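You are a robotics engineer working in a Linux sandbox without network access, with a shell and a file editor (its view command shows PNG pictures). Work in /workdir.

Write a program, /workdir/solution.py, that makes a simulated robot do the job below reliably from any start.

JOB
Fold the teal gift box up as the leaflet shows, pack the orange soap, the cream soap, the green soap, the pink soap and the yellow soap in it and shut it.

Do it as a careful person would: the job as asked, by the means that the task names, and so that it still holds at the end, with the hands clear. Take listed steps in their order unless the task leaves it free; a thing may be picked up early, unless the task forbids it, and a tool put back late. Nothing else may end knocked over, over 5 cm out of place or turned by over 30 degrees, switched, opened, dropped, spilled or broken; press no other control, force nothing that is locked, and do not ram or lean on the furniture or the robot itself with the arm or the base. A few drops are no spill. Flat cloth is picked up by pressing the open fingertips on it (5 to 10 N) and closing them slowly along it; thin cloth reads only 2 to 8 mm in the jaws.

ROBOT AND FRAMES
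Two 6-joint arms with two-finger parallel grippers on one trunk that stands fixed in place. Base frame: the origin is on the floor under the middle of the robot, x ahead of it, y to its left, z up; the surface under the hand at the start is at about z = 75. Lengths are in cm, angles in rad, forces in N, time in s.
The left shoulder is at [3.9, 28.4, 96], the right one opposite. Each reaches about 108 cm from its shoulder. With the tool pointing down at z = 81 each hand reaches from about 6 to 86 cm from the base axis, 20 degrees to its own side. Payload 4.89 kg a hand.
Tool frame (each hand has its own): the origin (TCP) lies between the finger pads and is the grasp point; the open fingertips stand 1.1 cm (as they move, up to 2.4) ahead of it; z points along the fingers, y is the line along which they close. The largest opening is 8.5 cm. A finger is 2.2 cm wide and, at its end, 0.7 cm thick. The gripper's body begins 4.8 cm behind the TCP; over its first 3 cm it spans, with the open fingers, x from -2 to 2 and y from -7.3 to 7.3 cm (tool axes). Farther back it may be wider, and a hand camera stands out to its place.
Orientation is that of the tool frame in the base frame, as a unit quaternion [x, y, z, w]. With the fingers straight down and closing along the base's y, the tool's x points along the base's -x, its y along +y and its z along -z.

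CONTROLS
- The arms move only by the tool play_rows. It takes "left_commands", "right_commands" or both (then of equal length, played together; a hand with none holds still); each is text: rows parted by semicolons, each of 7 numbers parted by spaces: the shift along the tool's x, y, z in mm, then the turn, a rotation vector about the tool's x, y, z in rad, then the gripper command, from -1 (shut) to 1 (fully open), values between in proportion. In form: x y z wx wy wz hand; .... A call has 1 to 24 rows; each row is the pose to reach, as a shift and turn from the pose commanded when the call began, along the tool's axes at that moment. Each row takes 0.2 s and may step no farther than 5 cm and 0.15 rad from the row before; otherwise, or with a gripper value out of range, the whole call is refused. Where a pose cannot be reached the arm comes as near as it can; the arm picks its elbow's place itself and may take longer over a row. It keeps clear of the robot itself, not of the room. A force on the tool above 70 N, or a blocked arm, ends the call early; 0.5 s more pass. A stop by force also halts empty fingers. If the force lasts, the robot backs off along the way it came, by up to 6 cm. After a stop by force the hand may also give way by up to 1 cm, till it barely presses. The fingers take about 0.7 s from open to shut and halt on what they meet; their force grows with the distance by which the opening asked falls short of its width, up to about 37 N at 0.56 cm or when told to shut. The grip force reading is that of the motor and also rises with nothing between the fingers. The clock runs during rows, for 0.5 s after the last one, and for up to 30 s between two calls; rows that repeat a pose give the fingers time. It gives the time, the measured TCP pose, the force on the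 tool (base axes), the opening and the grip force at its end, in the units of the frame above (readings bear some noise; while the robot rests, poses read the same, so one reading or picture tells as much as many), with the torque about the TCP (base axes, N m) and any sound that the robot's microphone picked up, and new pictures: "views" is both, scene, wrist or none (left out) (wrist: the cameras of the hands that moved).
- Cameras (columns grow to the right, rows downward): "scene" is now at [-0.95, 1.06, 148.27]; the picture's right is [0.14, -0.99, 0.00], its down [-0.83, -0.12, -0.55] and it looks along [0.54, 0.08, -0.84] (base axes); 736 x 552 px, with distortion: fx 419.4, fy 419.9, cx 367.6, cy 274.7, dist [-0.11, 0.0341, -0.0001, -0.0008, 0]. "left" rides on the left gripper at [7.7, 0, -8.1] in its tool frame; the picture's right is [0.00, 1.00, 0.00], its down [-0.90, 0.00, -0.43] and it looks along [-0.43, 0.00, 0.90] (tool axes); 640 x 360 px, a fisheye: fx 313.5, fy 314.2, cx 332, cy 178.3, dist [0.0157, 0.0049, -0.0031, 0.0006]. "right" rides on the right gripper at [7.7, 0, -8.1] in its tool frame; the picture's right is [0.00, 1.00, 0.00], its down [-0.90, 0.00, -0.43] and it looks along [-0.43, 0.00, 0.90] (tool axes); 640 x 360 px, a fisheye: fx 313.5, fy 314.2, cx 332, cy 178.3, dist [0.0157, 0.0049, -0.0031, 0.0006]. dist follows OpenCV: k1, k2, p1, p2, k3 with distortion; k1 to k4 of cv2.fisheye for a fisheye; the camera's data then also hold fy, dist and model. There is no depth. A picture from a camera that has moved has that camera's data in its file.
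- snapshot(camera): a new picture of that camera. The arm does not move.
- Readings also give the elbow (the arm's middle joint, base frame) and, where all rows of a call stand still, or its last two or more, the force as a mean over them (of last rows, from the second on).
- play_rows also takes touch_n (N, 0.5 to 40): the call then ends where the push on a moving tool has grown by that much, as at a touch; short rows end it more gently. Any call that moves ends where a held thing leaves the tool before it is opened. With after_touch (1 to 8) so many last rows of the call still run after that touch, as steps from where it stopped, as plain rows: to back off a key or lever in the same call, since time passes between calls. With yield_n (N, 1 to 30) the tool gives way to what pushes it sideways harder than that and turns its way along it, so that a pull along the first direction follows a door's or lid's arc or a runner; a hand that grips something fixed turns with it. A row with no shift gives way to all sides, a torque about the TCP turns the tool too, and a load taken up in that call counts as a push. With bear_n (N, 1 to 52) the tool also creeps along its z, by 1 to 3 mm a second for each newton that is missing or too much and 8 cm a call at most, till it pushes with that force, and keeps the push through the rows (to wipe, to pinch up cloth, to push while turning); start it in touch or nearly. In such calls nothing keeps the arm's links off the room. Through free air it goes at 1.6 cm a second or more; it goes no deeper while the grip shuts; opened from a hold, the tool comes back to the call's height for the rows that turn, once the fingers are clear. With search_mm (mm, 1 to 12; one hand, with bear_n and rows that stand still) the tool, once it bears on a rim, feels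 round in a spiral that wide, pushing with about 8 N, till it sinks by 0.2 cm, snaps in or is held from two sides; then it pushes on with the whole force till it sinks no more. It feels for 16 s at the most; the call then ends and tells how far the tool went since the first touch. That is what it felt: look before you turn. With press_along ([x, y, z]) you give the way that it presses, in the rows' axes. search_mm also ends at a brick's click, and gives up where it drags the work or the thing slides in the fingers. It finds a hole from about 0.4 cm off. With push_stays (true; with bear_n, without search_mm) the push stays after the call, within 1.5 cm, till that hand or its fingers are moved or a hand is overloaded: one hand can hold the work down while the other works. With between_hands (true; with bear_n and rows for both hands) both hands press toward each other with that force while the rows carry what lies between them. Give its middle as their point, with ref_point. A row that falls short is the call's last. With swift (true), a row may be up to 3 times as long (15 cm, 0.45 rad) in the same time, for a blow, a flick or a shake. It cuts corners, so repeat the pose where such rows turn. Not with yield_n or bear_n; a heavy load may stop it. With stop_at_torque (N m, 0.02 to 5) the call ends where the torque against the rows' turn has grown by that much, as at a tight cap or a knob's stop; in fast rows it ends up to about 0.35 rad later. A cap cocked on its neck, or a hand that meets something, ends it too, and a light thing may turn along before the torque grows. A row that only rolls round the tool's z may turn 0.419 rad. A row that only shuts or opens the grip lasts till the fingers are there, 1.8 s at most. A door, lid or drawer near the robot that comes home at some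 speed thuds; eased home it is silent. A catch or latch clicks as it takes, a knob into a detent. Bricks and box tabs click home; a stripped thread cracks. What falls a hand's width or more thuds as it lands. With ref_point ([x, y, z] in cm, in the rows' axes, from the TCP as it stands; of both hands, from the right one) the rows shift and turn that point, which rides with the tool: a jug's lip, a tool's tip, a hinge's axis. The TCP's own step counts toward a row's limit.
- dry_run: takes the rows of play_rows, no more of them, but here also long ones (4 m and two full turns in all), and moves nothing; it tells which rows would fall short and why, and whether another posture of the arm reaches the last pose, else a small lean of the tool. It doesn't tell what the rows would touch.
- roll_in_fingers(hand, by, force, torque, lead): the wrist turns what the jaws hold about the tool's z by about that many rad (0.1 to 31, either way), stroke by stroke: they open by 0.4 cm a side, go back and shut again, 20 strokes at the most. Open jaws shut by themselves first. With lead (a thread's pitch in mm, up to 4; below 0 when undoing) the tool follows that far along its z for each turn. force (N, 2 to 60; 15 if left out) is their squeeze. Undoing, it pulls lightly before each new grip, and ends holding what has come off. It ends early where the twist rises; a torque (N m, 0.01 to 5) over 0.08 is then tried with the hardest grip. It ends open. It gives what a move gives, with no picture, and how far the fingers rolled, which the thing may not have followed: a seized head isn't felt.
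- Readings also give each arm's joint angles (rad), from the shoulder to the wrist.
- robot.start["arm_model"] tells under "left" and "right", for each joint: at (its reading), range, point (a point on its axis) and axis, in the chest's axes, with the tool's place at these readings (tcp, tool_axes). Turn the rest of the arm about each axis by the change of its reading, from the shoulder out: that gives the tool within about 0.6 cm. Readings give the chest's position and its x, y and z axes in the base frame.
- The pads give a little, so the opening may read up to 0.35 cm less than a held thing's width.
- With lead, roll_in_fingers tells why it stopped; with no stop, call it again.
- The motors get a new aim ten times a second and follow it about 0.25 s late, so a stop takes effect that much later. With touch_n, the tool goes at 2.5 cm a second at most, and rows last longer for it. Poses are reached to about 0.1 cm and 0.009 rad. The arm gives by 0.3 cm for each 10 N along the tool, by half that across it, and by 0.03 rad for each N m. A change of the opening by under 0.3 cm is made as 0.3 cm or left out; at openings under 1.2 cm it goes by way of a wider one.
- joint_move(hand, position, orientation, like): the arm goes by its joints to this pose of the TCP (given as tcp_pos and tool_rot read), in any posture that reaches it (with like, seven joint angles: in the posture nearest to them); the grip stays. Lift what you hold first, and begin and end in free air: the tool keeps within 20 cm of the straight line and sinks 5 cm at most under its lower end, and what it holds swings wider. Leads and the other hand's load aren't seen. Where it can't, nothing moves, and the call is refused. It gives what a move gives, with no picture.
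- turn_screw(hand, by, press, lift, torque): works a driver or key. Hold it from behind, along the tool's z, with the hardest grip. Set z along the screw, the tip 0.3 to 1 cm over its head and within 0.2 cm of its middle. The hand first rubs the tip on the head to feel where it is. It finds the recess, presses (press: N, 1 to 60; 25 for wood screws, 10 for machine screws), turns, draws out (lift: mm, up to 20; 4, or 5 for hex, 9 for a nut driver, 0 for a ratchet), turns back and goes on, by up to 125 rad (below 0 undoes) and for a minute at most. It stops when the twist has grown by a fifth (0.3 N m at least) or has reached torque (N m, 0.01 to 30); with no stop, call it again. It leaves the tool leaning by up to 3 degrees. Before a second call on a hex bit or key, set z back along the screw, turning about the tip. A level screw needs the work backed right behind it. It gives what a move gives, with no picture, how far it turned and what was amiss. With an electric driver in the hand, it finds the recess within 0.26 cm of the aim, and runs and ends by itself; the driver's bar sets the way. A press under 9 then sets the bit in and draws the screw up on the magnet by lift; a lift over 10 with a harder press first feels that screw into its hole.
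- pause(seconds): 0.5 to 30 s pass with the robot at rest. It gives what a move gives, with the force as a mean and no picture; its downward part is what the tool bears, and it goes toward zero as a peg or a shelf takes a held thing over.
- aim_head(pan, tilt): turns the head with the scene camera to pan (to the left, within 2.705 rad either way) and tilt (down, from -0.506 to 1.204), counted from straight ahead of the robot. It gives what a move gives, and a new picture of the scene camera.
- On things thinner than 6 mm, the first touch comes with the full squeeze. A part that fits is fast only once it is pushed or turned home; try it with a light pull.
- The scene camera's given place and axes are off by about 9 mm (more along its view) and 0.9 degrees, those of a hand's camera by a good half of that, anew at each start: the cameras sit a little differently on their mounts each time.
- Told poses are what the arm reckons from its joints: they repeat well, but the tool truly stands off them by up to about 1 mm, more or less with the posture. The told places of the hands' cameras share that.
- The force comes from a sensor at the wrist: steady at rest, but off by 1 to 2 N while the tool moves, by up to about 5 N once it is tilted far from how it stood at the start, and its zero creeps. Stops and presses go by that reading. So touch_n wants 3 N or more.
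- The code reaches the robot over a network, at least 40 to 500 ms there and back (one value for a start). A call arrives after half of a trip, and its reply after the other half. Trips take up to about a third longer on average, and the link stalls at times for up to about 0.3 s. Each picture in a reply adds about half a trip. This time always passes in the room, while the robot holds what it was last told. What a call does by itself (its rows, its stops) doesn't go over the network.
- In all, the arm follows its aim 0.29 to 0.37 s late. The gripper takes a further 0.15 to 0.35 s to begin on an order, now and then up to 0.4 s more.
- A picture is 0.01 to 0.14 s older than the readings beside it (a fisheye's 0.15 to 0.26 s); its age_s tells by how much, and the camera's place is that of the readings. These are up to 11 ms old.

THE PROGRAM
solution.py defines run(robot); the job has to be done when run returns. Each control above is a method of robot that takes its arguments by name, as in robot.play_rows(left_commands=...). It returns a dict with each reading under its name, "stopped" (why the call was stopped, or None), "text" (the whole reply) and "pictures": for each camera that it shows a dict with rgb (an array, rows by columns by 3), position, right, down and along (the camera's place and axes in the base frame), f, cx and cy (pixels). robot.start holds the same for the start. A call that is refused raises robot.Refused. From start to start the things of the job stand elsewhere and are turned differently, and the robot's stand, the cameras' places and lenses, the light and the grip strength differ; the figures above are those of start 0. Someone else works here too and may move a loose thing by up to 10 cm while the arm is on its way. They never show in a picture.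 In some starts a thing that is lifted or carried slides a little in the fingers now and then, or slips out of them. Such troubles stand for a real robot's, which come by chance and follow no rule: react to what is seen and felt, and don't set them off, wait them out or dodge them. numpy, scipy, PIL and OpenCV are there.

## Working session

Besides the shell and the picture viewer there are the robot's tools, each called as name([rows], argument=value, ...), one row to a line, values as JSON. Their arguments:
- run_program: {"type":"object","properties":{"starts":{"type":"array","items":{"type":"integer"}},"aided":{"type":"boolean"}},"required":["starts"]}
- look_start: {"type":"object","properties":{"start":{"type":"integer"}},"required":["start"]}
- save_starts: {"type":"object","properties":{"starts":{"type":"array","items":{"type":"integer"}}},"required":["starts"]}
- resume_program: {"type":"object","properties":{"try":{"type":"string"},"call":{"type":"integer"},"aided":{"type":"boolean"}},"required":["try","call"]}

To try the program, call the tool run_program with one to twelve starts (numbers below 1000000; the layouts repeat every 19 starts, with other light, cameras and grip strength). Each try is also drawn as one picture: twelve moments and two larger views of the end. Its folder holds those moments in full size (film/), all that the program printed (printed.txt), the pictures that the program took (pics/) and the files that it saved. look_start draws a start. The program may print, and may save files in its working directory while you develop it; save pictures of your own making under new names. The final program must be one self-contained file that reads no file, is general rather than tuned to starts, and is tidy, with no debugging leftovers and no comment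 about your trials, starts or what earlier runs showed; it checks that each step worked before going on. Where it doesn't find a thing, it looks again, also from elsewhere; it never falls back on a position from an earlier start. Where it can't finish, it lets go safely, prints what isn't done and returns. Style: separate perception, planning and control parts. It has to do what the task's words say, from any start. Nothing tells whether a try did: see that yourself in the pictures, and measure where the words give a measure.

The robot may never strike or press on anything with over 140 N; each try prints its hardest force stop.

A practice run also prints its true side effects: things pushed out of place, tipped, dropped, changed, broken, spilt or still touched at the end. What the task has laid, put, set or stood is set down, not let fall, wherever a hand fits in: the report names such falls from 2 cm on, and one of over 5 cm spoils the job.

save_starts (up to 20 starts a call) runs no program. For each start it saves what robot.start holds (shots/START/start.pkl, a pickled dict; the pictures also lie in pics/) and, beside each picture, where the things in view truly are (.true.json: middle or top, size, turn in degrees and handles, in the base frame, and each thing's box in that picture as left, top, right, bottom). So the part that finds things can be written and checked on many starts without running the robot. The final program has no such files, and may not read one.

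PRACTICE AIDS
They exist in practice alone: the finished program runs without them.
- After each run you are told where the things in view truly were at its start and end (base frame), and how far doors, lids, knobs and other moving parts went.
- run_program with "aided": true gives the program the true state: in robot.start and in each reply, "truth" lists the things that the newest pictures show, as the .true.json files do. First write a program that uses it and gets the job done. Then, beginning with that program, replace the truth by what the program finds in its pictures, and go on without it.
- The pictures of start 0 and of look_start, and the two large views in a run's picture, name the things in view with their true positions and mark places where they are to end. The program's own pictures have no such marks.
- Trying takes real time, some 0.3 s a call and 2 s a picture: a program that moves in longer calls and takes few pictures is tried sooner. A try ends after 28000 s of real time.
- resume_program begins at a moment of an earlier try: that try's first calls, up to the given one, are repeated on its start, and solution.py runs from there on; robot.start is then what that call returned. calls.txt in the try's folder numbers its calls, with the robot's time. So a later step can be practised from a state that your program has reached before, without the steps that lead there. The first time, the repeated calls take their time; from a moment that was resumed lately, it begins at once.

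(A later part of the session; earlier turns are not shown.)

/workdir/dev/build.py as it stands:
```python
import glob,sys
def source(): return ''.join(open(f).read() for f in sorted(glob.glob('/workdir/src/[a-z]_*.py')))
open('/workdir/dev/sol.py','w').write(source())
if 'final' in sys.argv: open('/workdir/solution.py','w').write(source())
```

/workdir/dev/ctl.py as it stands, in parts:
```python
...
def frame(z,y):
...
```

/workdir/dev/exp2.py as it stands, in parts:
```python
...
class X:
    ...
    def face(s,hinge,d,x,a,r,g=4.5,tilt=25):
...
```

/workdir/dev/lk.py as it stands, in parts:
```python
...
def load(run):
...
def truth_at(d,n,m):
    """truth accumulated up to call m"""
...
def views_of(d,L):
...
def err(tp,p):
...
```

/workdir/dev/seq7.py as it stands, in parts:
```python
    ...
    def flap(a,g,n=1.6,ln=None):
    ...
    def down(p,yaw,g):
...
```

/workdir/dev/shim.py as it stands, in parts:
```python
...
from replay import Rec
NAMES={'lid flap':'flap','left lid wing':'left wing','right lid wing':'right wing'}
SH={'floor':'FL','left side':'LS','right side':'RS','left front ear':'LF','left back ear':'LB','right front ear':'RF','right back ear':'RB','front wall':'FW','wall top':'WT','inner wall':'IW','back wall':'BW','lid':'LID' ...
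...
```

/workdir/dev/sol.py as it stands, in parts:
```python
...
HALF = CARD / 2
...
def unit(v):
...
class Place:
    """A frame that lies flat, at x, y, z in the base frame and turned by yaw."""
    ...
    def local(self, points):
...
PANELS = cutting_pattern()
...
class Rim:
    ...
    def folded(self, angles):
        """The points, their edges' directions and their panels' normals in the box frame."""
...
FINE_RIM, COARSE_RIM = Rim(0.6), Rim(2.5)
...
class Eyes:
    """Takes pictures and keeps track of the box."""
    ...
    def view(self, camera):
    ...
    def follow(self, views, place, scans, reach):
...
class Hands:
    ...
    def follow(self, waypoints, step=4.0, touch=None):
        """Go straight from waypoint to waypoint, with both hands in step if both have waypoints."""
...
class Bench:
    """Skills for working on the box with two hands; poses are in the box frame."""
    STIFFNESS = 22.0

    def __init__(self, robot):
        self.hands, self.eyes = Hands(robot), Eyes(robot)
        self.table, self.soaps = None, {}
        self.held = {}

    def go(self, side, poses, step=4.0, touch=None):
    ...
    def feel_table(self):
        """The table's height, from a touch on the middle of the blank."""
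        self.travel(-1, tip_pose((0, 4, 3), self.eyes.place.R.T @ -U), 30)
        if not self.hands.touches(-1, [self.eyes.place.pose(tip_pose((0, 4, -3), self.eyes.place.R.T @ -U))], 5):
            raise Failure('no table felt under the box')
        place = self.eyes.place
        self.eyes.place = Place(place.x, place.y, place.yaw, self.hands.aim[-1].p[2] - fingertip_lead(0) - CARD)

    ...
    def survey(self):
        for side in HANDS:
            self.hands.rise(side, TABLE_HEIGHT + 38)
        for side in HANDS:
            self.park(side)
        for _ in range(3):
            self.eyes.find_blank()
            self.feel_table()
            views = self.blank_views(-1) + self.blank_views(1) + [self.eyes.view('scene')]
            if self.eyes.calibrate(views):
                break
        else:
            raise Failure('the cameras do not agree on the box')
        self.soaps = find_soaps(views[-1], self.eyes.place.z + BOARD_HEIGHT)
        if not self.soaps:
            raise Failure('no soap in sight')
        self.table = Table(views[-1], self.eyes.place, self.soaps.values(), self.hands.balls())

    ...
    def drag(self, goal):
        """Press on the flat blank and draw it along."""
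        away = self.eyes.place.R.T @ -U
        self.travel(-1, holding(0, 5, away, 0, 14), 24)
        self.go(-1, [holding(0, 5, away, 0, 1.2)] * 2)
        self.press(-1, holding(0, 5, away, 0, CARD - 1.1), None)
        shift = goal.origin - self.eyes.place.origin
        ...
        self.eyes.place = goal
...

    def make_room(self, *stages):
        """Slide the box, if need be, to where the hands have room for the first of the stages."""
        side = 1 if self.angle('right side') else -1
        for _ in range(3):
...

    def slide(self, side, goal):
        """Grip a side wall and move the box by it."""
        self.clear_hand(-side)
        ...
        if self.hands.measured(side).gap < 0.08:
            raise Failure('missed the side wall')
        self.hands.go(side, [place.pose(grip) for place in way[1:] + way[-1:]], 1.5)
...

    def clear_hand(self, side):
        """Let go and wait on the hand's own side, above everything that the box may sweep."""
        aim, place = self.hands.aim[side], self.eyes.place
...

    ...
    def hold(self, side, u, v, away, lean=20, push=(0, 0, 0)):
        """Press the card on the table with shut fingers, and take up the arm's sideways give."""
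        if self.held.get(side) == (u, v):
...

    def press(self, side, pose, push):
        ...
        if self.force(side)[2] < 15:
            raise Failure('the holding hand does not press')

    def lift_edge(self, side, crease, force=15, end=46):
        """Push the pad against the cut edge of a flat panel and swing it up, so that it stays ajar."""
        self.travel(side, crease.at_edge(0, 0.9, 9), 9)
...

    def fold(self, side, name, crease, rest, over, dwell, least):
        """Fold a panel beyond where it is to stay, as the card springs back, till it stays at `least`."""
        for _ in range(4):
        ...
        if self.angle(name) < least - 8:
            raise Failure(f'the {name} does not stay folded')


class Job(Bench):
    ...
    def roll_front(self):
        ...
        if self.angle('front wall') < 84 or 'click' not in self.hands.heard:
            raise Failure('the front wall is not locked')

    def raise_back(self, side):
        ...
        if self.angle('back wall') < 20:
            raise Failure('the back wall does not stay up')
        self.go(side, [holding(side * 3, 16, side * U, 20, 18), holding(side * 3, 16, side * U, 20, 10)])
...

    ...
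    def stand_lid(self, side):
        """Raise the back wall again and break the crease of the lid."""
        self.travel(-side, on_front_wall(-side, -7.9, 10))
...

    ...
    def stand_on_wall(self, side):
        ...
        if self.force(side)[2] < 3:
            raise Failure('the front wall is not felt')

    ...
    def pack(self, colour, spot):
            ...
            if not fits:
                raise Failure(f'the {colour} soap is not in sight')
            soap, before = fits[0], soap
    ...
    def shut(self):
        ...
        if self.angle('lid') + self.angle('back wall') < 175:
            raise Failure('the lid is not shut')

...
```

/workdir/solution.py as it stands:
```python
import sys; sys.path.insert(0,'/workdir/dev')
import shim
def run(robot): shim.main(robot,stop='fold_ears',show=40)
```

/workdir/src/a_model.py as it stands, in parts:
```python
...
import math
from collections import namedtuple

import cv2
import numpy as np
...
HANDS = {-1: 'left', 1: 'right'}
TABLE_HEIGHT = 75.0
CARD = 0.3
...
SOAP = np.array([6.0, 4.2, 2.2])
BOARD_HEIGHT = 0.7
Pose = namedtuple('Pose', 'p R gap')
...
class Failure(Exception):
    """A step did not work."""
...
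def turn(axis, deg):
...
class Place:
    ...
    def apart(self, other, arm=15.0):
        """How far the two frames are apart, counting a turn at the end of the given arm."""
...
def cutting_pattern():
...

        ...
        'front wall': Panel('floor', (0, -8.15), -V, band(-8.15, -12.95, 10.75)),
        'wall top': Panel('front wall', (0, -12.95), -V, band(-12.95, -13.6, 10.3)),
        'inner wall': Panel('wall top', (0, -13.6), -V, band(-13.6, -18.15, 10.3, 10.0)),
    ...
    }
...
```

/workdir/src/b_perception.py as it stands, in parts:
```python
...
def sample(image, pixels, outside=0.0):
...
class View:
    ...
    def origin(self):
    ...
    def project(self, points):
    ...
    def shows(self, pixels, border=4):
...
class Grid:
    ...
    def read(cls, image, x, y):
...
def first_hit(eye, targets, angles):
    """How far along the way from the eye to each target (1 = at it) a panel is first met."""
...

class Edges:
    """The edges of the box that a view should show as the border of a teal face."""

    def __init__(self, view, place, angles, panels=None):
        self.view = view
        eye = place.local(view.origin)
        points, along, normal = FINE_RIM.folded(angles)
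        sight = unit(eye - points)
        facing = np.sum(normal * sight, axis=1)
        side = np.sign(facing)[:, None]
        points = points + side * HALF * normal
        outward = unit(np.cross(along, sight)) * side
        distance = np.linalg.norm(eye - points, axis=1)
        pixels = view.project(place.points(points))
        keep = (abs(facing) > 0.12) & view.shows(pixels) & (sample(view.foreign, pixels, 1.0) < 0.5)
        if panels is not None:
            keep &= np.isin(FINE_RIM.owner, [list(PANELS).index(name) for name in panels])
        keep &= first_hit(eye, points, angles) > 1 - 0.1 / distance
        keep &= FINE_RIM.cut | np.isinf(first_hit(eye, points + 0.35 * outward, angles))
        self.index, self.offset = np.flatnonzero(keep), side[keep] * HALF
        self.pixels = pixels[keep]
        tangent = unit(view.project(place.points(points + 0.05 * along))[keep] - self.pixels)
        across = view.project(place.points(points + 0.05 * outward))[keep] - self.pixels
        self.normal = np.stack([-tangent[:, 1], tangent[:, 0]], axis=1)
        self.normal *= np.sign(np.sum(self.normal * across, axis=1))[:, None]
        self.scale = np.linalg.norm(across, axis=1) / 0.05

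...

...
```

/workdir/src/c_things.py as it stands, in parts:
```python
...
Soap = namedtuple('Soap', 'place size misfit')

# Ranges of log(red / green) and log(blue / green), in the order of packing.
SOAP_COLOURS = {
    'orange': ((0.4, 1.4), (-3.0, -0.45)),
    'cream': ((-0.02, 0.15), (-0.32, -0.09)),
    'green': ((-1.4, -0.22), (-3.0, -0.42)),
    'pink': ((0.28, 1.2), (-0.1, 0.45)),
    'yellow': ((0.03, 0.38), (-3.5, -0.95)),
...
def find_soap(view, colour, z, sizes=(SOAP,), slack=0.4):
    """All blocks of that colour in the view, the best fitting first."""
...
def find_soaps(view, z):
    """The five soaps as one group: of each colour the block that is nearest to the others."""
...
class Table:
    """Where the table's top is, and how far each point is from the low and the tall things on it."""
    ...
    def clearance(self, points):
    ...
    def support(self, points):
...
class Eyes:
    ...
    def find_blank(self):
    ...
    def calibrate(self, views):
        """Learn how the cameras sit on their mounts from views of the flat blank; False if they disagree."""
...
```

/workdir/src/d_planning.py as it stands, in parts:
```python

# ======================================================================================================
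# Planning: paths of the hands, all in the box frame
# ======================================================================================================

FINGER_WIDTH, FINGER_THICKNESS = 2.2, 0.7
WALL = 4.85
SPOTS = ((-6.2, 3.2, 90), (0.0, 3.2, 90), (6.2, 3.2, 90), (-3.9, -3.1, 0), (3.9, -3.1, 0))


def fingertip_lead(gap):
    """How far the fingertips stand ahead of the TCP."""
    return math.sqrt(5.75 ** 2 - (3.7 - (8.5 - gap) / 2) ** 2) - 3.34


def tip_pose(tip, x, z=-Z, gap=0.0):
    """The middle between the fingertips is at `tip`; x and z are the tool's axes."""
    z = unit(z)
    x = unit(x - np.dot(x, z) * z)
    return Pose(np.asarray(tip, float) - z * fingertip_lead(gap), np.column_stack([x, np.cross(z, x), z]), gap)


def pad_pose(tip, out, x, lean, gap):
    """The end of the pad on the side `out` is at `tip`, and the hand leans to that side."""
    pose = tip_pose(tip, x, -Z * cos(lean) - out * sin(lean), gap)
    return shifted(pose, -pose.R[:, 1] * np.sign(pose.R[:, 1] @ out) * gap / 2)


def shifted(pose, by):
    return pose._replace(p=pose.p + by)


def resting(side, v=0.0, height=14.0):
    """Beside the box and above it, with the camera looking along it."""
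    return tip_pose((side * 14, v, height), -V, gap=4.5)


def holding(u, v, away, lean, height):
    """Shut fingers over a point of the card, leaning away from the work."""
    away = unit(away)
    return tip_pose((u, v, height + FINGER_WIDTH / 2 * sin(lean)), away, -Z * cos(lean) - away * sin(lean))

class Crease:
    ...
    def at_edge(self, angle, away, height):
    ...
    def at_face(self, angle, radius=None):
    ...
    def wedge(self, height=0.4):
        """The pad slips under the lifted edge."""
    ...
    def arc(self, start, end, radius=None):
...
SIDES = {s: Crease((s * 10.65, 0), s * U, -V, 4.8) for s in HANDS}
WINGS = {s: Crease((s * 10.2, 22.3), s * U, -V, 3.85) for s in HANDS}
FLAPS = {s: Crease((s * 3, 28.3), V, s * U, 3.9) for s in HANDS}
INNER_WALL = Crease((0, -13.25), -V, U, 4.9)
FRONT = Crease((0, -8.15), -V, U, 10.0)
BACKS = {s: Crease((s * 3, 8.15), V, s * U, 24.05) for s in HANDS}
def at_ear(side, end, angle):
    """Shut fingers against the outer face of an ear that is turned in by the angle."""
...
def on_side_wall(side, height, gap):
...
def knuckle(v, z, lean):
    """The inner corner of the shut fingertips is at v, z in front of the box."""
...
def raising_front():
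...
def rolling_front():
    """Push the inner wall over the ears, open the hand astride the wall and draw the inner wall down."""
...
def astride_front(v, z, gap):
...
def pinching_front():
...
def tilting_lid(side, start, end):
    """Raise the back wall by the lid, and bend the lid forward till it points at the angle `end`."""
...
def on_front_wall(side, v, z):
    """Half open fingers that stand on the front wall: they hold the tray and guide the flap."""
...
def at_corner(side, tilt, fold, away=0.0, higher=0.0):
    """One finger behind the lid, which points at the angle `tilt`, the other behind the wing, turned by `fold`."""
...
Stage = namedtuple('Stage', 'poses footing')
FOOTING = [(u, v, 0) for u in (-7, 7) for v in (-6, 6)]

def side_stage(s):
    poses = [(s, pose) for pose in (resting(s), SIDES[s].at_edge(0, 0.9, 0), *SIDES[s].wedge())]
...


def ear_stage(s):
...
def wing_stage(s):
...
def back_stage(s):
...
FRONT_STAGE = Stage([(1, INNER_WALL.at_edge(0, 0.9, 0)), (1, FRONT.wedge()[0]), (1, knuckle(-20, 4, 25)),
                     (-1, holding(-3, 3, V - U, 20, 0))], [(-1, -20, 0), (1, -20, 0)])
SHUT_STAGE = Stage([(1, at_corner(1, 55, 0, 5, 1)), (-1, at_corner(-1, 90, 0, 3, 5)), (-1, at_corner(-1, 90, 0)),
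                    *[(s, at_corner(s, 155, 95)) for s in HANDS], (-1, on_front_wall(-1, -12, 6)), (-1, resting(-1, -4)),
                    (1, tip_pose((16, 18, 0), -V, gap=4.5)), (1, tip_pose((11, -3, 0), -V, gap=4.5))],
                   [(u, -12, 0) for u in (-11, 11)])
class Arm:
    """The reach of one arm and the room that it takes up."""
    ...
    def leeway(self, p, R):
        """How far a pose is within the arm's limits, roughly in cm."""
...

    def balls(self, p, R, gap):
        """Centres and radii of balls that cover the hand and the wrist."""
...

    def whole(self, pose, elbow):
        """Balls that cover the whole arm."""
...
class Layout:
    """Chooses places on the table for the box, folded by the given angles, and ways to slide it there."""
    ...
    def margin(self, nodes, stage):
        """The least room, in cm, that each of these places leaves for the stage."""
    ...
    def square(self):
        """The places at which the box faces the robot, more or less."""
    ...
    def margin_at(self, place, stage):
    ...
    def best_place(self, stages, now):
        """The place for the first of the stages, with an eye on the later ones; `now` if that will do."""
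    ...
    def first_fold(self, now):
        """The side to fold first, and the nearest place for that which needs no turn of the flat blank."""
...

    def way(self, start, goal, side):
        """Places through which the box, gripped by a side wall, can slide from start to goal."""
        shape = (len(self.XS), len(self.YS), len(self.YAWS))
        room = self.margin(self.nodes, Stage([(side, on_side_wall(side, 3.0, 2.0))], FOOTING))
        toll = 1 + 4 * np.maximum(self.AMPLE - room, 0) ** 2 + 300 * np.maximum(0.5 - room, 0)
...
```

View /tmp/m0.png

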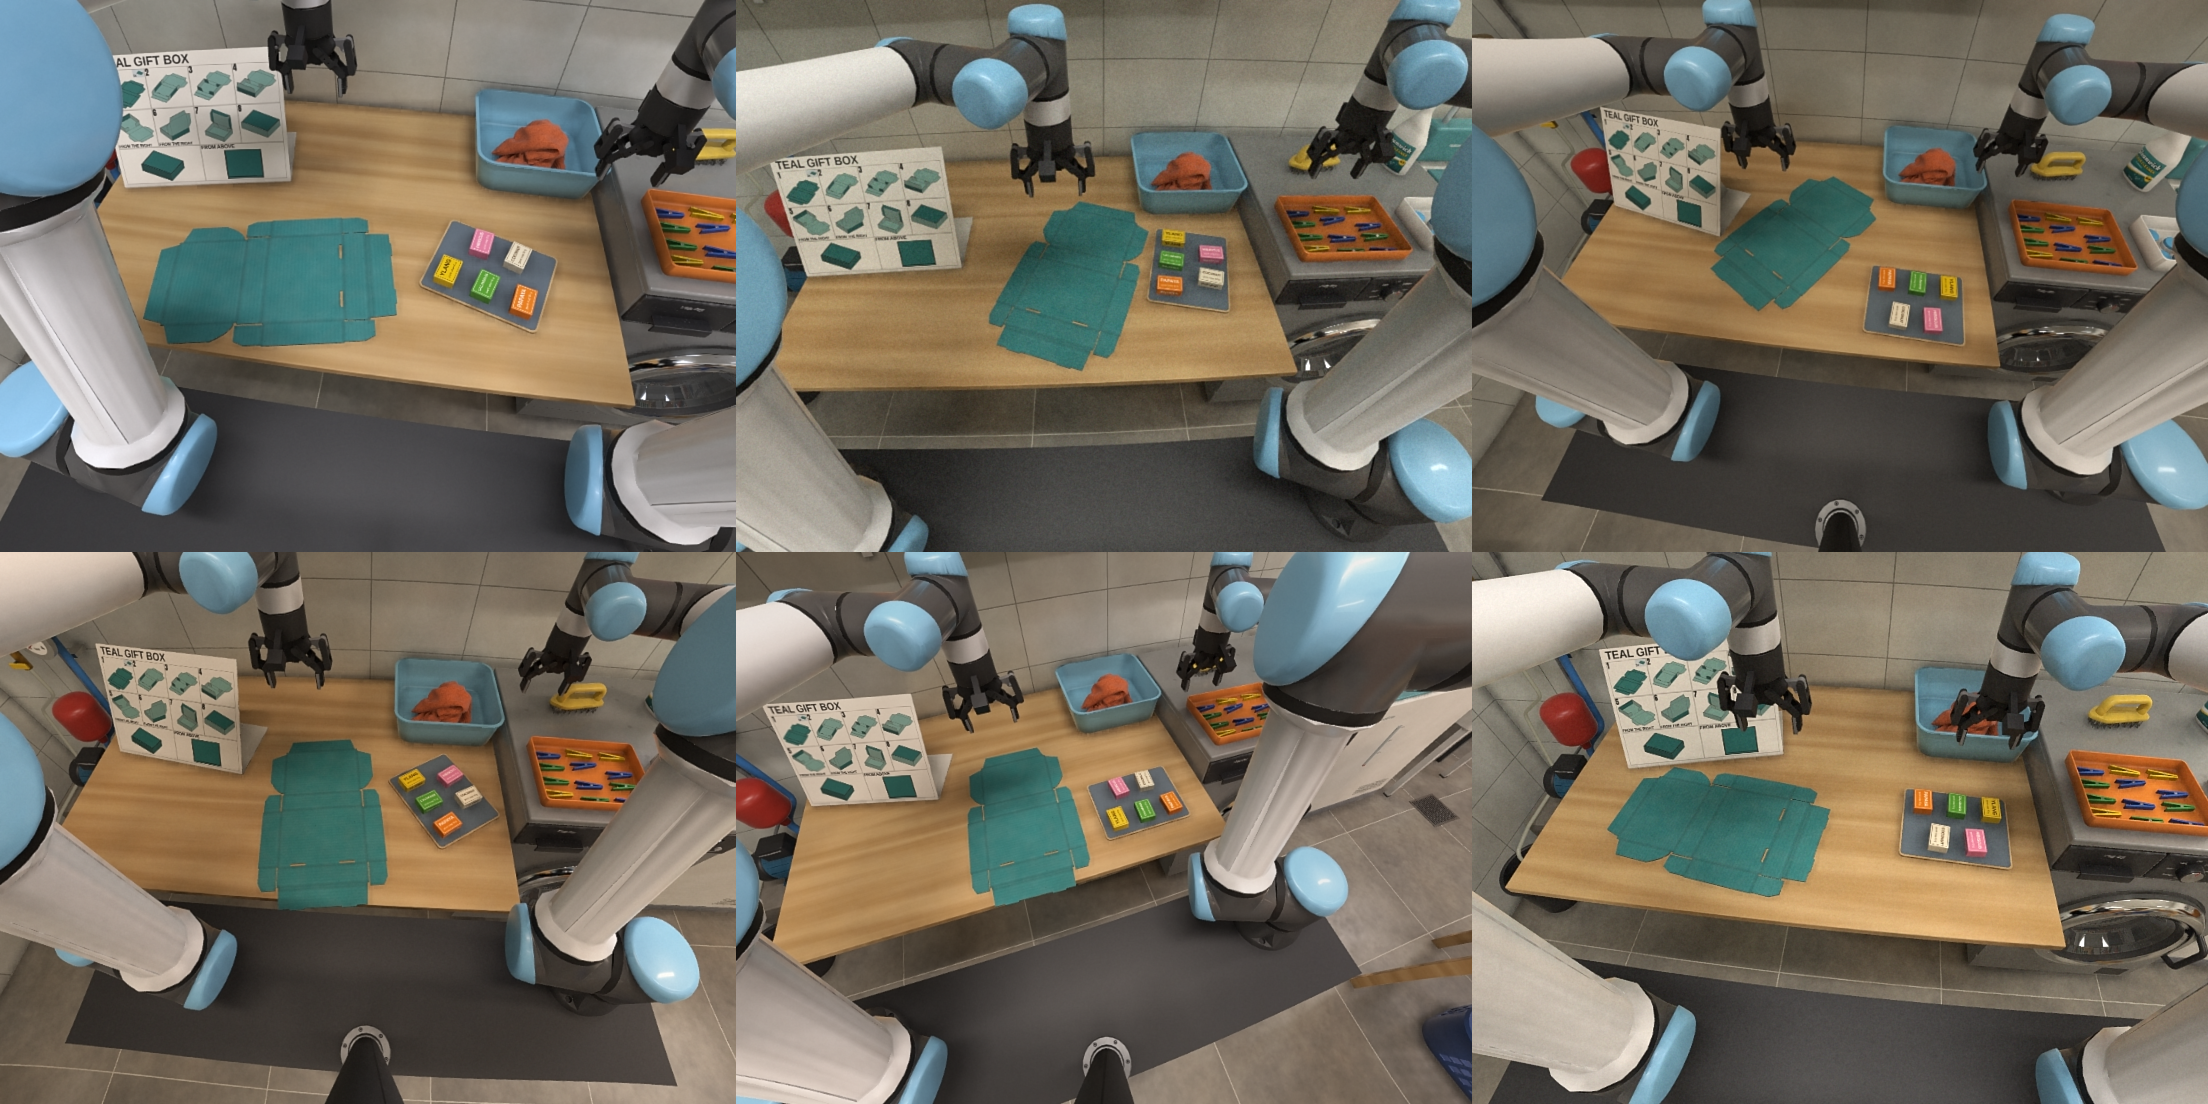

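View /tmp/a.png

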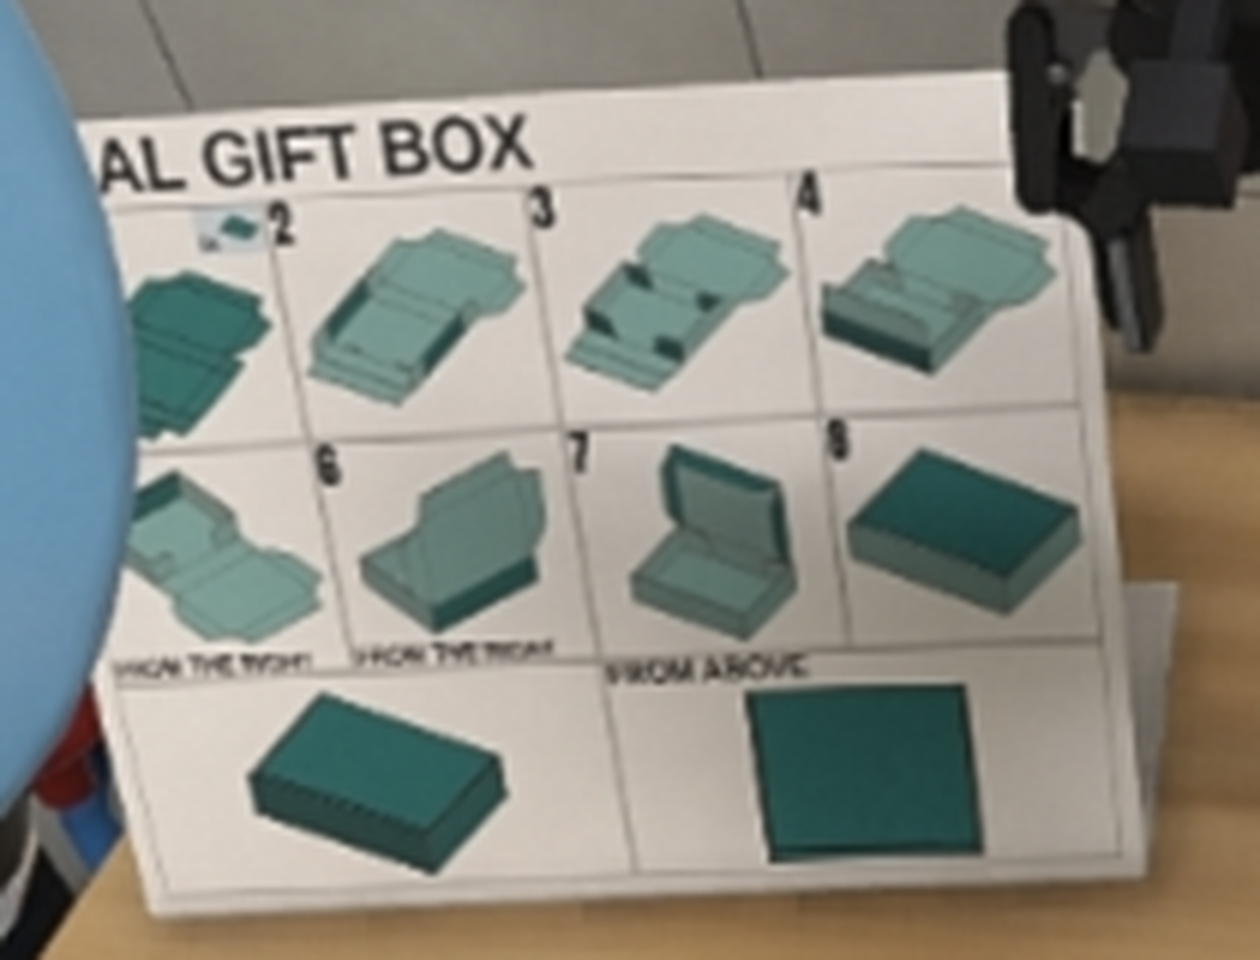

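```bash
cd /workdir; python3 - <<'E'
p='src/b_perception.py'; s=open(p).read()
a=s.index('class Edges:'); b=s.index("        self.pixels = pixels[keep]\n")
s=s[:a]+'''class Edges:
    """The edges of the box that a view should show as a border of teal.

    A cut edge that faces the camera shows the card's brown core, so it has a second border where card lies behind it.
    """

    def __init__(self, view, place, angles, panels=None):
        self.view = view
        eye = place.local(view.origin)
        chosen = np.flatnonzero(np.isin(FINE_RIM.owner, [list(PANELS).index(name) for name in panels or PANELS]))
        index = np.concatenate([chosen, chosen[FINE_RIM.cut[chosen]]])
        near, cut = np.arange(len(index)) < len(chosen), FINE_RIM.cut[index]
        points, along, normal = (a[index] for a in FINE_RIM.folded(angles))
        sight = unit(eye - points)
        facing = np.sum(normal * sight, axis=1)
        core = cut & (np.sum(np.cross(along, normal) * sight, axis=1) > 0.5)
        side = np.where((facing > 0) == near, 1, -1)[:, None]
        points = points + side * HALF * normal
        outward = unit(np.cross(along, sight)) * side
        distance = np.linalg.norm(eye - points, axis=1)
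        at, within, beyond = ((first_hit(eye, points + k * outward, angles) - 1) * distance for k in (0, -0.25, 0.35))
        pixels = view.project(place.points(points))
        keep = near & (abs(facing) > 0.12) & (cut | np.isinf(beyond)) | core & np.isfinite(within) & (near | (within > 0.8))
        keep &= (at > -0.1) & view.shows(pixels) & (sample(view.foreign, pixels, 1.0) < 0.5)
        self.index, self.offset = index[keep], side[keep] * HALF
'''+s[b:]
open(p,'w').write(s)
E
cd dev; python3 build.py; cat > t9.py <<'E'
from lk import *
for run in sys.argv[1:]:
  d=load(run)
  for L in d['looks']:
    if not L['scans']: continue
    vs=views_of(d,L); tp,ta=truth_at(d,L['call'],L['call']+len(vs))
    v=max(vs,key=lambda v:v.origin[2]); E=Eyes(None); E.place=Place(*L['place']); E.angles=dict(L['angles'])
    n=L['scans'][0][0]; h=n.split()[0]; ears=(h+' front ear',h+' back ear')
    for e in ears: E.angles[e]=-10
    t=time.time(); s=E.follow([v],E.place,L['scans']+((*ears,-45,0),),1.0)
    print(run,L['call'],v.camera,err(tp,s.place),'%.2f'%s.support,{k:(round(a),round(ta[k])) for k,a in s.angles.items() if k.startswith(h) and a},'%.1f'%(time.time()-t))
E
python3 t9.py 054_start0 054_start12
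```

```text
054_start0 45 left -0.40 -0.02 -0.0 0.72 {'left side': (85, 85), 'left front ear': (-12, -6), 'left back ear': (-6, -6)} 0.6
054_start0 53 left -0.45 -0.08 0.2 0.65 {'left side': (94, 94), 'left front ear': (-45, -39), 'left back ear': (-45, -39)} 0.6
054_start0 85 right -0.11 -0.03 0.0 0.68 {'right side': (89, 87), 'right front ear': (-13, -13), 'right back ear': (-11, -13)} 0.6
054_start12 49 right 0.12 -0.09 -0.7 0.71 {'right side': (88, 87), 'right front ear': (-18, -13), 'right back ear': (-15, -13)} 0.4
054_start12 81 left -0.01 0.03 -0.0 0.57 {'left side': (85, 85), 'left front ear': (-17, -8), 'left back ear': (-19, -8)} 0.7
054_start12 89 left -0.13 0.04 -0.1 0.73 {'left side': (93, 93), 'left front ear': (-35, -33), 'left back ear': (-31, -33)} 0.7
```

```bash
cd /workdir; cat > src/e_control.py <<'E'


# ======================================================================================================
# Control
# ======================================================================================================

class Stopped(Failure):
    """A move was ended by a touch, by a force, or by the loss of what the hand held."""


class OutOfReach(Failure):
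    """A move ended short of its goal."""


class Hands:
    """Moves the two hands along poses in the base frame.  A side is -1 (left) or 1 (right)."""
    ROWS = 24

    def __init__(self, robot):
        self.robot, self.reply, self.heard = robot, robot.start, ''
        chest = np.array(robot.start['chest position'])
        self.arms = {s: Arm(robot.start['arm_model'][name], chest) for s, name in HANDS.items()}
        self.aim = {s: self.measured(s) for s in HANDS}
        self.zero = {s: np.zeros(3) for s in HANDS}

    def reading(self, side, name):
        return np.array(self.reply[f'{HANDS[side]}_{name}'], float)

    def measured(self, side):
        return Pose(self.reading(side, 'tcp_pos'), Rotation.from_quat(self.reading(side, 'tool_rot')).as_matrix(),
                    min(8.5, float(self.reading(side, 'opening'))))

    def force(self, side):
        return self.reading(side, 'ft_force') - self.zero[side]

    def astray(self, side):
        """How far the hand is from where it was sent, in cm; a turn counts as 10 cm for each rad."""
        now, aim = self.measured(side), self.aim[side]
        return max(np.linalg.norm(now.p - aim.p), 10 * Rotation.from_matrix(now.R.T @ aim.R).magnitude())

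    def tare(self, side):
        """In free air: take the force as zero, and the hand to be where it reads."""
        self.zero[side] = self.reading(side, 'ft_force')
        if self.astray(side) > 0.15:
            self.resync(side)

    def resync(self, side):
        self.aim[side] = self.measured(side)._replace(gap=self.aim[side].gap)

    def take(self, reply):
        self.reply = reply
        self.heard += str(reply.get('heard') or '')

    def wait(self, seconds):
        self.take(self.robot.pause(seconds=seconds))

    def rows(self, side, poses):
        p, R, _ = self.aim[side]
        return ';'.join('%.2f %.2f %.2f %.5f %.5f %.5f %.4f' % (
            *((pose.p - p) @ R * 10), *Rotation.from_matrix(R.T @ pose.R).as_rotvec(),
            np.clip(pose.gap / 4.25 - 1, -1, 1)) for pose in poses)

    def play(self, paths, touch=None):
        """Play paths of equal length, one row a pose."""
        options = {'touch_n': touch} if touch else {}
        for first in range(0, len(next(iter(paths.values()))), self.ROWS):
            parts = {s: path[first:first + self.ROWS] for s, path in paths.items()}
            commands = {HANDS[s] + '_commands': self.rows(s, part) for s, part in parts.items()}
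            try:
                self.take(self.robot.play_rows(**commands, **options))
            except self.robot.Refused as refusal:
                raise Failure(f'a move was refused: {refusal}') from refusal
            self.aim.update({s: part[-1] for s, part in parts.items()})
            short = any('out of reach' in key for key in self.reply) and max(map(self.astray, paths)) > 0.4
            if self.reply['stopped'] or short:
                for side in paths:
                    self.resync(side)
                raise Stopped(self.reply['stopped']) if self.reply['stopped'] else OutOfReach('a pose is out of reach')

    def follow(self, waypoints, step=4.0, touch=None):
        """Go straight from waypoint to waypoint, with both hands in step if both have waypoints."""
        paths = {s: [self.aim[s]] for s in waypoints}
        for goals in zip(*waypoints.values()):
            legs = [(path[-1], goal) for path, goal in zip(paths.values(), goals)]
            turns = [Rotation.from_matrix(a.R.T @ b.R).as_rotvec() for a, b in legs]
            count = math.ceil(max(1, *[np.linalg.norm(b.p - a.p) / step for a, b in legs],
                                  *[np.linalg.norm(w) / 0.14 for w in turns]))
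            for path, (a, b), w in zip(paths.values(), legs, turns):
                path += [Pose(a.p + (b.p - a.p) * k, a.R @ Rotation.from_rotvec(w * k).as_matrix(), b.gap)
                         for k in np.arange(1, count + 1) / count]
        self.play({s: path[1:] for s, path in paths.items()}, touch)

    def go(self, side, poses, step=4.0, touch=None):
        self.follow({side: poses}, step, touch)

    def touches(self, side, poses, force, step=0.5):
        """Go on till something is touched; False if nothing was."""
        try:
            self.go(side, poses, step, force)
        except Stopped:
            return True
        return False

    def travel(self, side, goal, height):
        """Rise to the height, cross over while turning the way that the wrist allows, and come down.

        The hand ends as near to the goal as the arm reaches.
        """
        start, arm = self.aim[side], self.arms[side]
        goal = arm.within(goal)
        over = [shifted(pose, Z * max(0.0, height - pose.p[2])) for pose in (start, goal)]
        roll = arm.roll(goal.p, goal.R) - arm.roll(start.p, start.R)
        if abs(roll) > 120:
            over.insert(1, Pose((over[0].p + over[1].p) / 2, start.R @ turn(Z, -roll / 2), goal.gap))
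        for _ in range(2):
            with suppress(OutOfReach):
                return self.go(side, [arm.within(pose) for pose in over] + [goal])
            over = over[-1:]

    def rise(self, side, height):
        self.travel(side, shifted(self.aim[side], Z * max(0.0, height - self.aim[side].p[2])), 0)

    def balls(self):
        return [ball for s, arm in self.arms.items() for ball in arm.whole(self.measured(s), self.reading(s, 'elbow'))]
E
python3 - <<'E'
p='/workdir/src/a_model.py'; s=open(p).read()
s=s.replace("from collections import namedtuple\n","from collections import namedtuple\nfrom contextlib import suppress\n")
open(p,'w').write(s)
p='/workdir/src/d_planning.py'; s=open(p).read()
s=s.replace('''    def balls(self, p, R, gap):''','''    def within(self, pose):
        """The pose, moved toward the middle of the arm's reach if it lies outside."""
        radial = (pose.p - self.base) * (1, 1, 0)
        inward = unit(radial) * np.sign(52 - np.linalg.norm(radial))
        options = (shifted(pose, inward * k) for k in np.arange(0, 15, 0.5))
        return next((option for option in options if self.leeway(option.p, option.R) > -0.5), pose)

    def balls(self, p, R, gap):''')
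s=s.replace("SPOTS = ((-6.2, 3.2, 90), (0.0, 3.2, 90), (6.2, 3.2, 90), (-3.9, -3.1, 0), (3.9, -3.1, 0))\n","")
s=s.replace('''# ======================================================================================================
# Planning: where the box has to lie''','''# ======================================================================================================
# Planning: taking and placing the soaps
# ======================================================================================================

# Where the soaps go in the box; the fingers always close along U there.
SPOTS = [Place(u, v, yaw, CARD) for u, v, yaw in (
    (-6.1, 3.4, -90), (0, 3.4, -90), (-3.9, -3.0, 0), (6.1, 3.4, -90), (3.9, -3.0, 0))]
TRAY_WALLS = [((s * 10.65, 0), (1.5, 16.3)) for s in HANDS] + [((0, -7.8), (21.3, 2.0))]


class Grip:
    """A way to take a soap from above; `heading` is the direction of the tool's x in the soap's frame."""

    def __init__(self, soap, heading):
        self.soap, self.heading = soap, heading
        self.width = soap.size[1 if heading % 180 == 0 else 0]
        self.depth = max(0.5, soap.size[2] - 2.4)

    def pose(self, higher=0.0, wider=0.0):
        pose = tip_pose((0, 0, self.depth + higher), turn(Z, self.heading) @ U, gap=self.width + max(wider, 0))
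        return self.soap.place.pose(pose)._replace(gap=self.width + wider)

    def room(self, blocks):
        """How far the half open fingertips stay from the blocks, each a place and a size."""
        tips = [(x, s * (self.width / 2 + y), 0) for x in (-1.1, 0, 1.1) for y in (0.8, 1.8) for s in (-1, 1)]
        tips = self.soap.place.points(np.array(tips) @ turn(Z, self.heading).T)
        return min((np.max(abs(place.local(tips)[:, :2]) - np.array(size[:2]) / 2, axis=1).min() for place, size in blocks),
                   default=np.inf)


def choose_grip(soap, spots, blocks, arm, table):
    """The grip with room for the fingers, the hand and the arm, and the first free spot that suits it."""
    def merit(option):
        grip, rank = option
        pose = grip.pose(wider=1.6)
        above = min(table.clearance(centre) - radius for centre, radius in arm.balls(*pose)[2:] if radius > 2)
        return (min(grip.room(blocks), 0.6) + min(arm.leeway(pose.p, pose.R), 1) + 0.3 * min(above, 1)
                - 0.05 * rank - 0.001 * abs(arm.roll(pose.p, pose.R)))

    grip, rank = max(((Grip(soap, side - spot.yaw), rank) for rank, spot in enumerate(spots) for side in (-90, 90)),
                     key=merit)
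    return grip, spots[rank]


# ======================================================================================================
# Planning: where the box has to lie''')
open(p,'w').write(s)
E
cat > src/f_job.py <<'E'


# ======================================================================================================
# The job
# ======================================================================================================

BOTH = tuple(HANDS.values())


class Bench:
    """Skills for working on the box with two hands; poses are in the box frame."""
    STIFFNESS = 22.0

    def __init__(self, robot):
        self.hands, self.eyes = Hands(robot), Eyes(robot)
        self.table, self.soaps = None, {}
        self.held = {}
        self.scans = ()

    def go(self, side, poses, step=4.0, touch=None):
        self.hands.go(side, [self.eyes.place.pose(pose) for pose in poses], step, touch)

    def travel(self, side, pose, height=14.0):
        self.held.pop(side, None)
        self.hands.travel(side, self.eyes.place.pose(pose), self.eyes.place.z + height)

    def pose(self, side):
        p, R, gap = self.hands.aim[side]
        return Pose(self.eyes.place.local(p), self.eyes.place.R.T @ R, gap)

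    def force(self, side):
        return self.hands.force(side) @ self.eyes.place.R

    def angle(self, name):
        return self.eyes.angles[name]

    def assume(self, **angles):
        self.eyes.angles = {**self.eyes.angles, **{name.replace('_', ' '): a for name, a in angles.items()}}

    def unsettle(self, *scans):
        """Name the creases that are about to be worked, each with the range of angles that it may end in."""
        self.scans = scans

    def look(self, *sides, reach=1.0):
        """Update the box's place and the angles of the unsettled creases by the cameras of these hands."""
        self.eyes.look([HANDS[side] for side in sides], *self.scans, reach=reach)
        self.scans = ()

    # ---- getting to know the place ----

    def park(self, side):
        pose = tip_pose((48, -side * 48, TABLE_HEIGHT + 36), -U, gap=4.5)
        self.hands.travel(side, pose, pose.p[2])

    def feel_table(self):
        """The table's height, from a touch on the middle of the blank."""
        self.travel(-1, tip_pose((0, 4, 3), self.eyes.place.R.T @ -U), 30)
        if not self.hands.touches(-1, [self.eyes.place.pose(tip_pose((0, 4, -3), self.eyes.place.R.T @ -U))], 5):
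            raise Failure('no table felt under the box')
        place = self.eyes.place
        self.eyes.place = Place(place.x, place.y, place.yaw, self.hands.aim[-1].p[2] - fingertip_lead(0) - CARD)

    def blank_views(self, side):
        middle, views = self.eyes.place.points((0, 4, 0)), []
        stations = ((-V * side, 7, 29), (-U, 8, 29), (-U, 8, 15), (V * side, 0, 15))
        for x, back, height in stations[::side]:
            pose = tip_pose(middle + x * back + Z * height, x, gap=8.0)
            self.hands.travel(side, pose, self.eyes.place.z + (30 if side > 0 and not views else 0))
            views.append(self.eyes.view(HANDS[side]))
        self.park(side)
        return views

    def survey(self):
        for side in HANDS:
            self.hands.rise(side, TABLE_HEIGHT + 38)
        for side in HANDS:
            self.park(side)
        self.eyes.find_blank()
        self.feel_table()
        views = self.blank_views(-1) + self.blank_views(1) + [self.eyes.view('scene')]
        if not self.eyes.calibrate(views):
            raise Failure('the cameras do not agree on the box')
        self.soaps = find_soaps(views[-1], self.eyes.place.z + BOARD_HEIGHT)
        if not self.soaps:
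            raise Failure('no soap in sight')
        self.table = Table(views[-1], self.eyes.place, self.soaps.values(), self.hands.balls())

    # ---- moving the box ----

    @property
    def layout(self):
        return Layout(self.table, self.hands.arms, self.eyes.angles)

    def drag(self, goal):
        """Press on the flat blank and draw it along."""
        away = self.eyes.place.R.T @ -U
        self.travel(-1, holding(0, 5, away, 0, 14), 24)
        self.go(-1, [holding(0, 5, away, 0, 1.2)] * 2)
        self.press(-1, holding(0, 5, away, 0, CARD - 1.1), None)
        shift = goal.origin - self.eyes.place.origin
        self.hands.go(-1, [shifted(self.hands.aim[-1], shift * 1.05 + unit(shift) * 0.5)] * 2, 0.6)
        self.eyes.place = goal
        self.hands.go(-1, [shifted(self.hands.aim[-1], Z * 2.5)], 0.6)
        self.travel(-1, tip_pose((0, 0, 18), away, gap=6.0))
        self.look(-1, reach=3.0)

    def make_room(self, *stages):
        """Slide the box, if need be, to where the hands have room for the first of the stages."""
        for _ in range(3):
            goal = self.layout.best_place(stages, self.eyes.place)
            if self.eyes.place.apart(goal) < 0.3:
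                return
            walls = [s for s in HANDS if self.angle(HANDS[s] + ' side') > 60]
            self.slide(self.layout.carrier(walls, self.eyes.place, goal), goal)

    def slide(self, side, goal):
        """Grip a side wall and move the box by it."""
        self.clear_hand(-side)
        self.travel(side, on_side_wall(side, 11, 4.0))
        self.look(side)
        way = self.layout.way(self.eyes.place, goal, side)
        grip = on_side_wall(side, 2.0, 0.0)
        self.go(side, [grip._replace(gap=4.0)], 1.5)
        self.go(side, [grip])
        if self.hands.measured(side).gap < 0.08:
            raise Failure('missed the side wall')
        self.hands.go(side, [place.pose(grip) for place in way[1:] + way[-1:]], 1.5)
        self.eyes.place = goal
        self.go(side, [grip._replace(gap=2.5)])
        self.travel(side, on_side_wall(side, 13, 2.5))
        self.look(side, reach=2.0)

    def clear_hand(self, side):
        """Let go and wait on the hand's own side, above everything that the box may sweep."""
        aim, place = self.hands.aim[side], self.eyes.place
        if side in self.held or np.linalg.norm((aim.p - place.origin)[:2]) < 24:
            self.held.pop(side, None)
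            pose = tip_pose((min(place.x, 44), np.clip(place.y - side * 26, -30, 44), place.z + 26), -U, gap=4.5)
            self.hands.travel(side, pose, place.z + 24)

    # ---- working the card ----

    def hold(self, side, u, v, away, lean=20, push=(0, 0, 0)):
        """Press the card on the table with shut fingers, and take up the arm's sideways give."""
        if self.held.get(side) == (u, v):
            return
        self.travel(side, holding(u, v, away, lean, 12))
        self.go(side, [holding(u, v, away, lean, 1.2)] * 2)
        self.press(side, holding(u, v, away, lean, CARD - 1.3), push)
        self.held[side] = (u, v)

    def press(self, side, pose, push):
        self.hands.tare(side)
        self.go(side, [pose], 0.4)
        for _ in range(2):
            error = self.force(side) - Z * 30
            error[:2] = 0 if push is None else error[:2] - push[:2]
            error[2] *= abs(error[2]) > 7
            if np.linalg.norm(error) < 2.5:
                break
            pose = shifted(pose, np.clip(error / self.STIFFNESS, -0.6, 0.6))
            self.go(side, [pose] * 2)
        if self.force(side)[2] < 15:
            raise Failure('the holding hand does not press')

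    def lift_edge(self, side, crease, force=15, end=46):
        """Push the pad against the cut edge of a flat panel and swing it up, so that it stays ajar."""
        self.travel(side, crease.at_edge(0, 0.9, 9), 9)
        self.go(side, [crease.at_edge(0, 0.9, 1)] + [crease.at_edge(0, 0.9, 0.4)] * 2)
        self.hands.tare(side)
        self.go(side, [crease.at_edge(0, 0.9, -0.15)] * 2, 0.3)
        level = -0.15 + np.clip((self.force(side)[2] - 3) / 25, -0.12, 0.4)
        depth = force / self.STIFFNESS
        self.go(side, [crease.at_edge(0, away, level) for away in (0.9, 0, -depth, -depth)], 0.3)
        for _ in range(3):
            push = self.force(side) @ crease.out
            if abs(push - force - 1) < 3 or depth > 1.8:
                break
            depth += np.clip((force - push) / 20, -0.3, 0.5)
            self.go(side, [crease.at_edge(0, -depth, level)] * 2)
        step = math.degrees(0.3 / crease.length)
        self.go(side, [crease.at_edge(a, -depth, level) for a in (*np.arange(step, end, step), *np.linspace(end, end / 2, 4))]
                + [crease.at_edge(end / 2, 1.2, level)])

    def fold(self, side, scans, crease, rest, over, dwell, least):
        """Fold a panel beyond where it is to stay, as the card springs back, till it stays at `least`."""
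        name = scans[0][0]
        for _ in range(3):
            if self.angle(name) >= least:
                return
            self.unsettle(*scans)
            if self.angle(name) < 14:
                self.lift_edge(side, crease)
            else:
                self.travel(side, shifted(crease.wedge()[0], Z * 7), 9)
            self.go(side, crease.wedge(), 0.7)
            self.go(side, crease.arc(20, over), 1.0)
            self.hands.wait(dwell)
            self.go(side, crease.arc(over, min(70, least - 5)))
            self.travel(side, rest)
            self.look(side)
            if self.angle(name) > 25:
                over = min(165, over + 1.2 * (least + 4 - self.angle(name)))
        if self.angle(name) < least - 8:
            raise Failure(f'the {name} does not stay folded')

    def stand_on_wall(self, side):
        self.go(side, [on_front_wall(side, -7.9, 5.8)] * 2, 1.5)
        self.hands.tare(side)
        self.go(side, [on_front_wall(side, -7.9, 4.85)] * 2, 0.4)
        if self.force(side)[2] < 2:
            self.go(side, [on_front_wall(side, -7.9, 4.6)] * 2)
        if self.force(side)[2] < 2:
            raise Failure('the front wall is not felt')

    # ---- after a mishap ----

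    def withdraw(self):
        """Let go of the card and lift the hands off it, the holding hand last."""
        for side in sorted(HANDS, key=lambda s: s in self.held):
            with suppress(Failure):
                aim = self.hands.aim[side]
                aim = aim._replace(gap=aim.gap if side in self.held else max(aim.gap, 2.0))
                self.hands.go(side, [aim] * 3 + [shifted(aim, -4 * aim.R[:, 2])], 1.0)
            with suppress(Failure):
                self.hands.rise(side, TABLE_HEIGHT + 28)
        self.held = {}

    def persist(self, step, *args):
        """Do a step; where it fails, step back, look at the box afresh and try again."""
        for tries_left in (3, 2, 1, 0):
            try:
                if tries_left < 3 and self.table:
                    for side in HANDS:
                        self.travel(side, resting(side, -2, 24), 28)
                    self.look(-1, 1, reach=3.0)
                return step(*args)
            except Failure as failure:
                self.withdraw()
                if not tries_left:
                    raise
                print('Trying again:', failure)


class Folder(Bench):
    """The leaflet's steps."""

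    def hold_floor(self, side):
        """One hand holds the floor down; the other waits beside the box and looks."""
        self.travel(-side, resting(-side))
        self.look(-side)
        self.hold(side, side * 3, 0, side * U, push=side * 5 * U)

    def fold_sides(self):
        while flat := [s for s in HANDS if self.angle(HANDS[s] + ' side') < 70]:
            side = flat[0]
            if len(flat) == 1:
                self.make_room(side_stage(side), ear_stage(side), ear_stage(-side), FRONT_STAGE)
            else:
                side = self.shift_blank()
            self.fold_side(side)

    def shift_blank(self):
        """Bring the flat blank to where one of its sides can be folded; gives that side."""
        for _ in range(4):
            side, goal = self.layout.first_fold(self.eyes.place)
            if self.eyes.place.apart(goal) < 0.3:
                break
            self.drag(goal)
        return side

    def fold_side(self, side):
        name = HANDS[side]
        self.hold_floor(-side)
        self.fold(side, [(name + ' side', 0, 115), (name + ' front ear', name + ' back ear', -44, -1)],
                  SIDES[side], resting(side), 154, 14, 80)

    def fold_ears(self):
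        for side in sorted(HANDS, key=lambda s: s in self.held):
            ears = [(end, HANDS[side] + name, *rest) for end, name, *rest in (
                (-1, ' front ear', 155, 3, 71), (1, ' back ear', 157, 14, 86))]
            if any(self.angle(name) < least for _, name, _, _, least in ears):
                self.make_room(ear_stage(side), ear_stage(-side), FRONT_STAGE)
                self.hold_floor(-side)
                for ear in ears:
                    self.fold_ear(side, *ear)

    def fold_ear(self, side, end, name, over, dwell, least):
        for _ in range(3):
            if self.angle(name) >= least:
                return
            start = self.angle(name) - 32
            self.unsettle((name, -44, 125))
            self.travel(side, shifted(at_ear(side, end, start), Z * 7), 10)
            self.go(side, [at_ear(side, end, start)], 2.0)
            self.go(side, [at_ear(side, end, a) for a in np.arange(over, start, -11)[::-1]])
            self.hands.wait(dwell)
            self.go(side, [at_ear(side, end, a) for a in np.linspace(over, over - 80, 6)])
            self.travel(side, tip_pose((side * 9, end * 7, 12), side * U, gap=4.5), 10)
            self.look(side)
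            over, dwell = min(165, over + 3), min(20, dwell * 3)
        if self.angle(name) < least - 8:
            raise Failure(f'the {name} does not stay folded')

    def roll_front(self):
        self.make_room(FRONT_STAGE)
        rest = tip_pose((5, -11, 14), U, gap=4.5)
        self.travel(1, rest)
        self.look(1)
        self.hold(-1, -3, 3, V - U, push=5 * V)
        self.unsettle(('front wall', 0, 100), ('wall top', 'inner wall', 0, 95))
        if self.angle('front wall') < 20:
            self.lift_edge(1, INNER_WALL, 14, 60)
            self.go(1, FRONT.wedge(0.5), 0.7)
            self.go(1, FRONT.arc(10, 85, 8.3), 1.2)
            self.go(1, FRONT.arc(85, 20, 8.3) + [FRONT.at_face(20, 13)] * 2)
        else:
            self.travel(1, knuckle(-20, 12, 25))
        self.go(1, [knuckle(-20, 4, 25)] * 4 + [knuckle(-17, 2, 25)], 1.0)
        self.go(1, raising_front(), 1.2)
        self.go(1, rolling_front())
        self.hands.heard = ''
        self.go(1, pinching_front())
        self.hands.wait(3)
        self.go(1, [astride_front(-7.8, 1.2, 3)] * 6 + [astride_front(-7.8, 9, 3)])
        self.go(1, [astride_front(-7.4, 8, 0)] * 5 + [astride_front(-7.4, 5.8, 0)])
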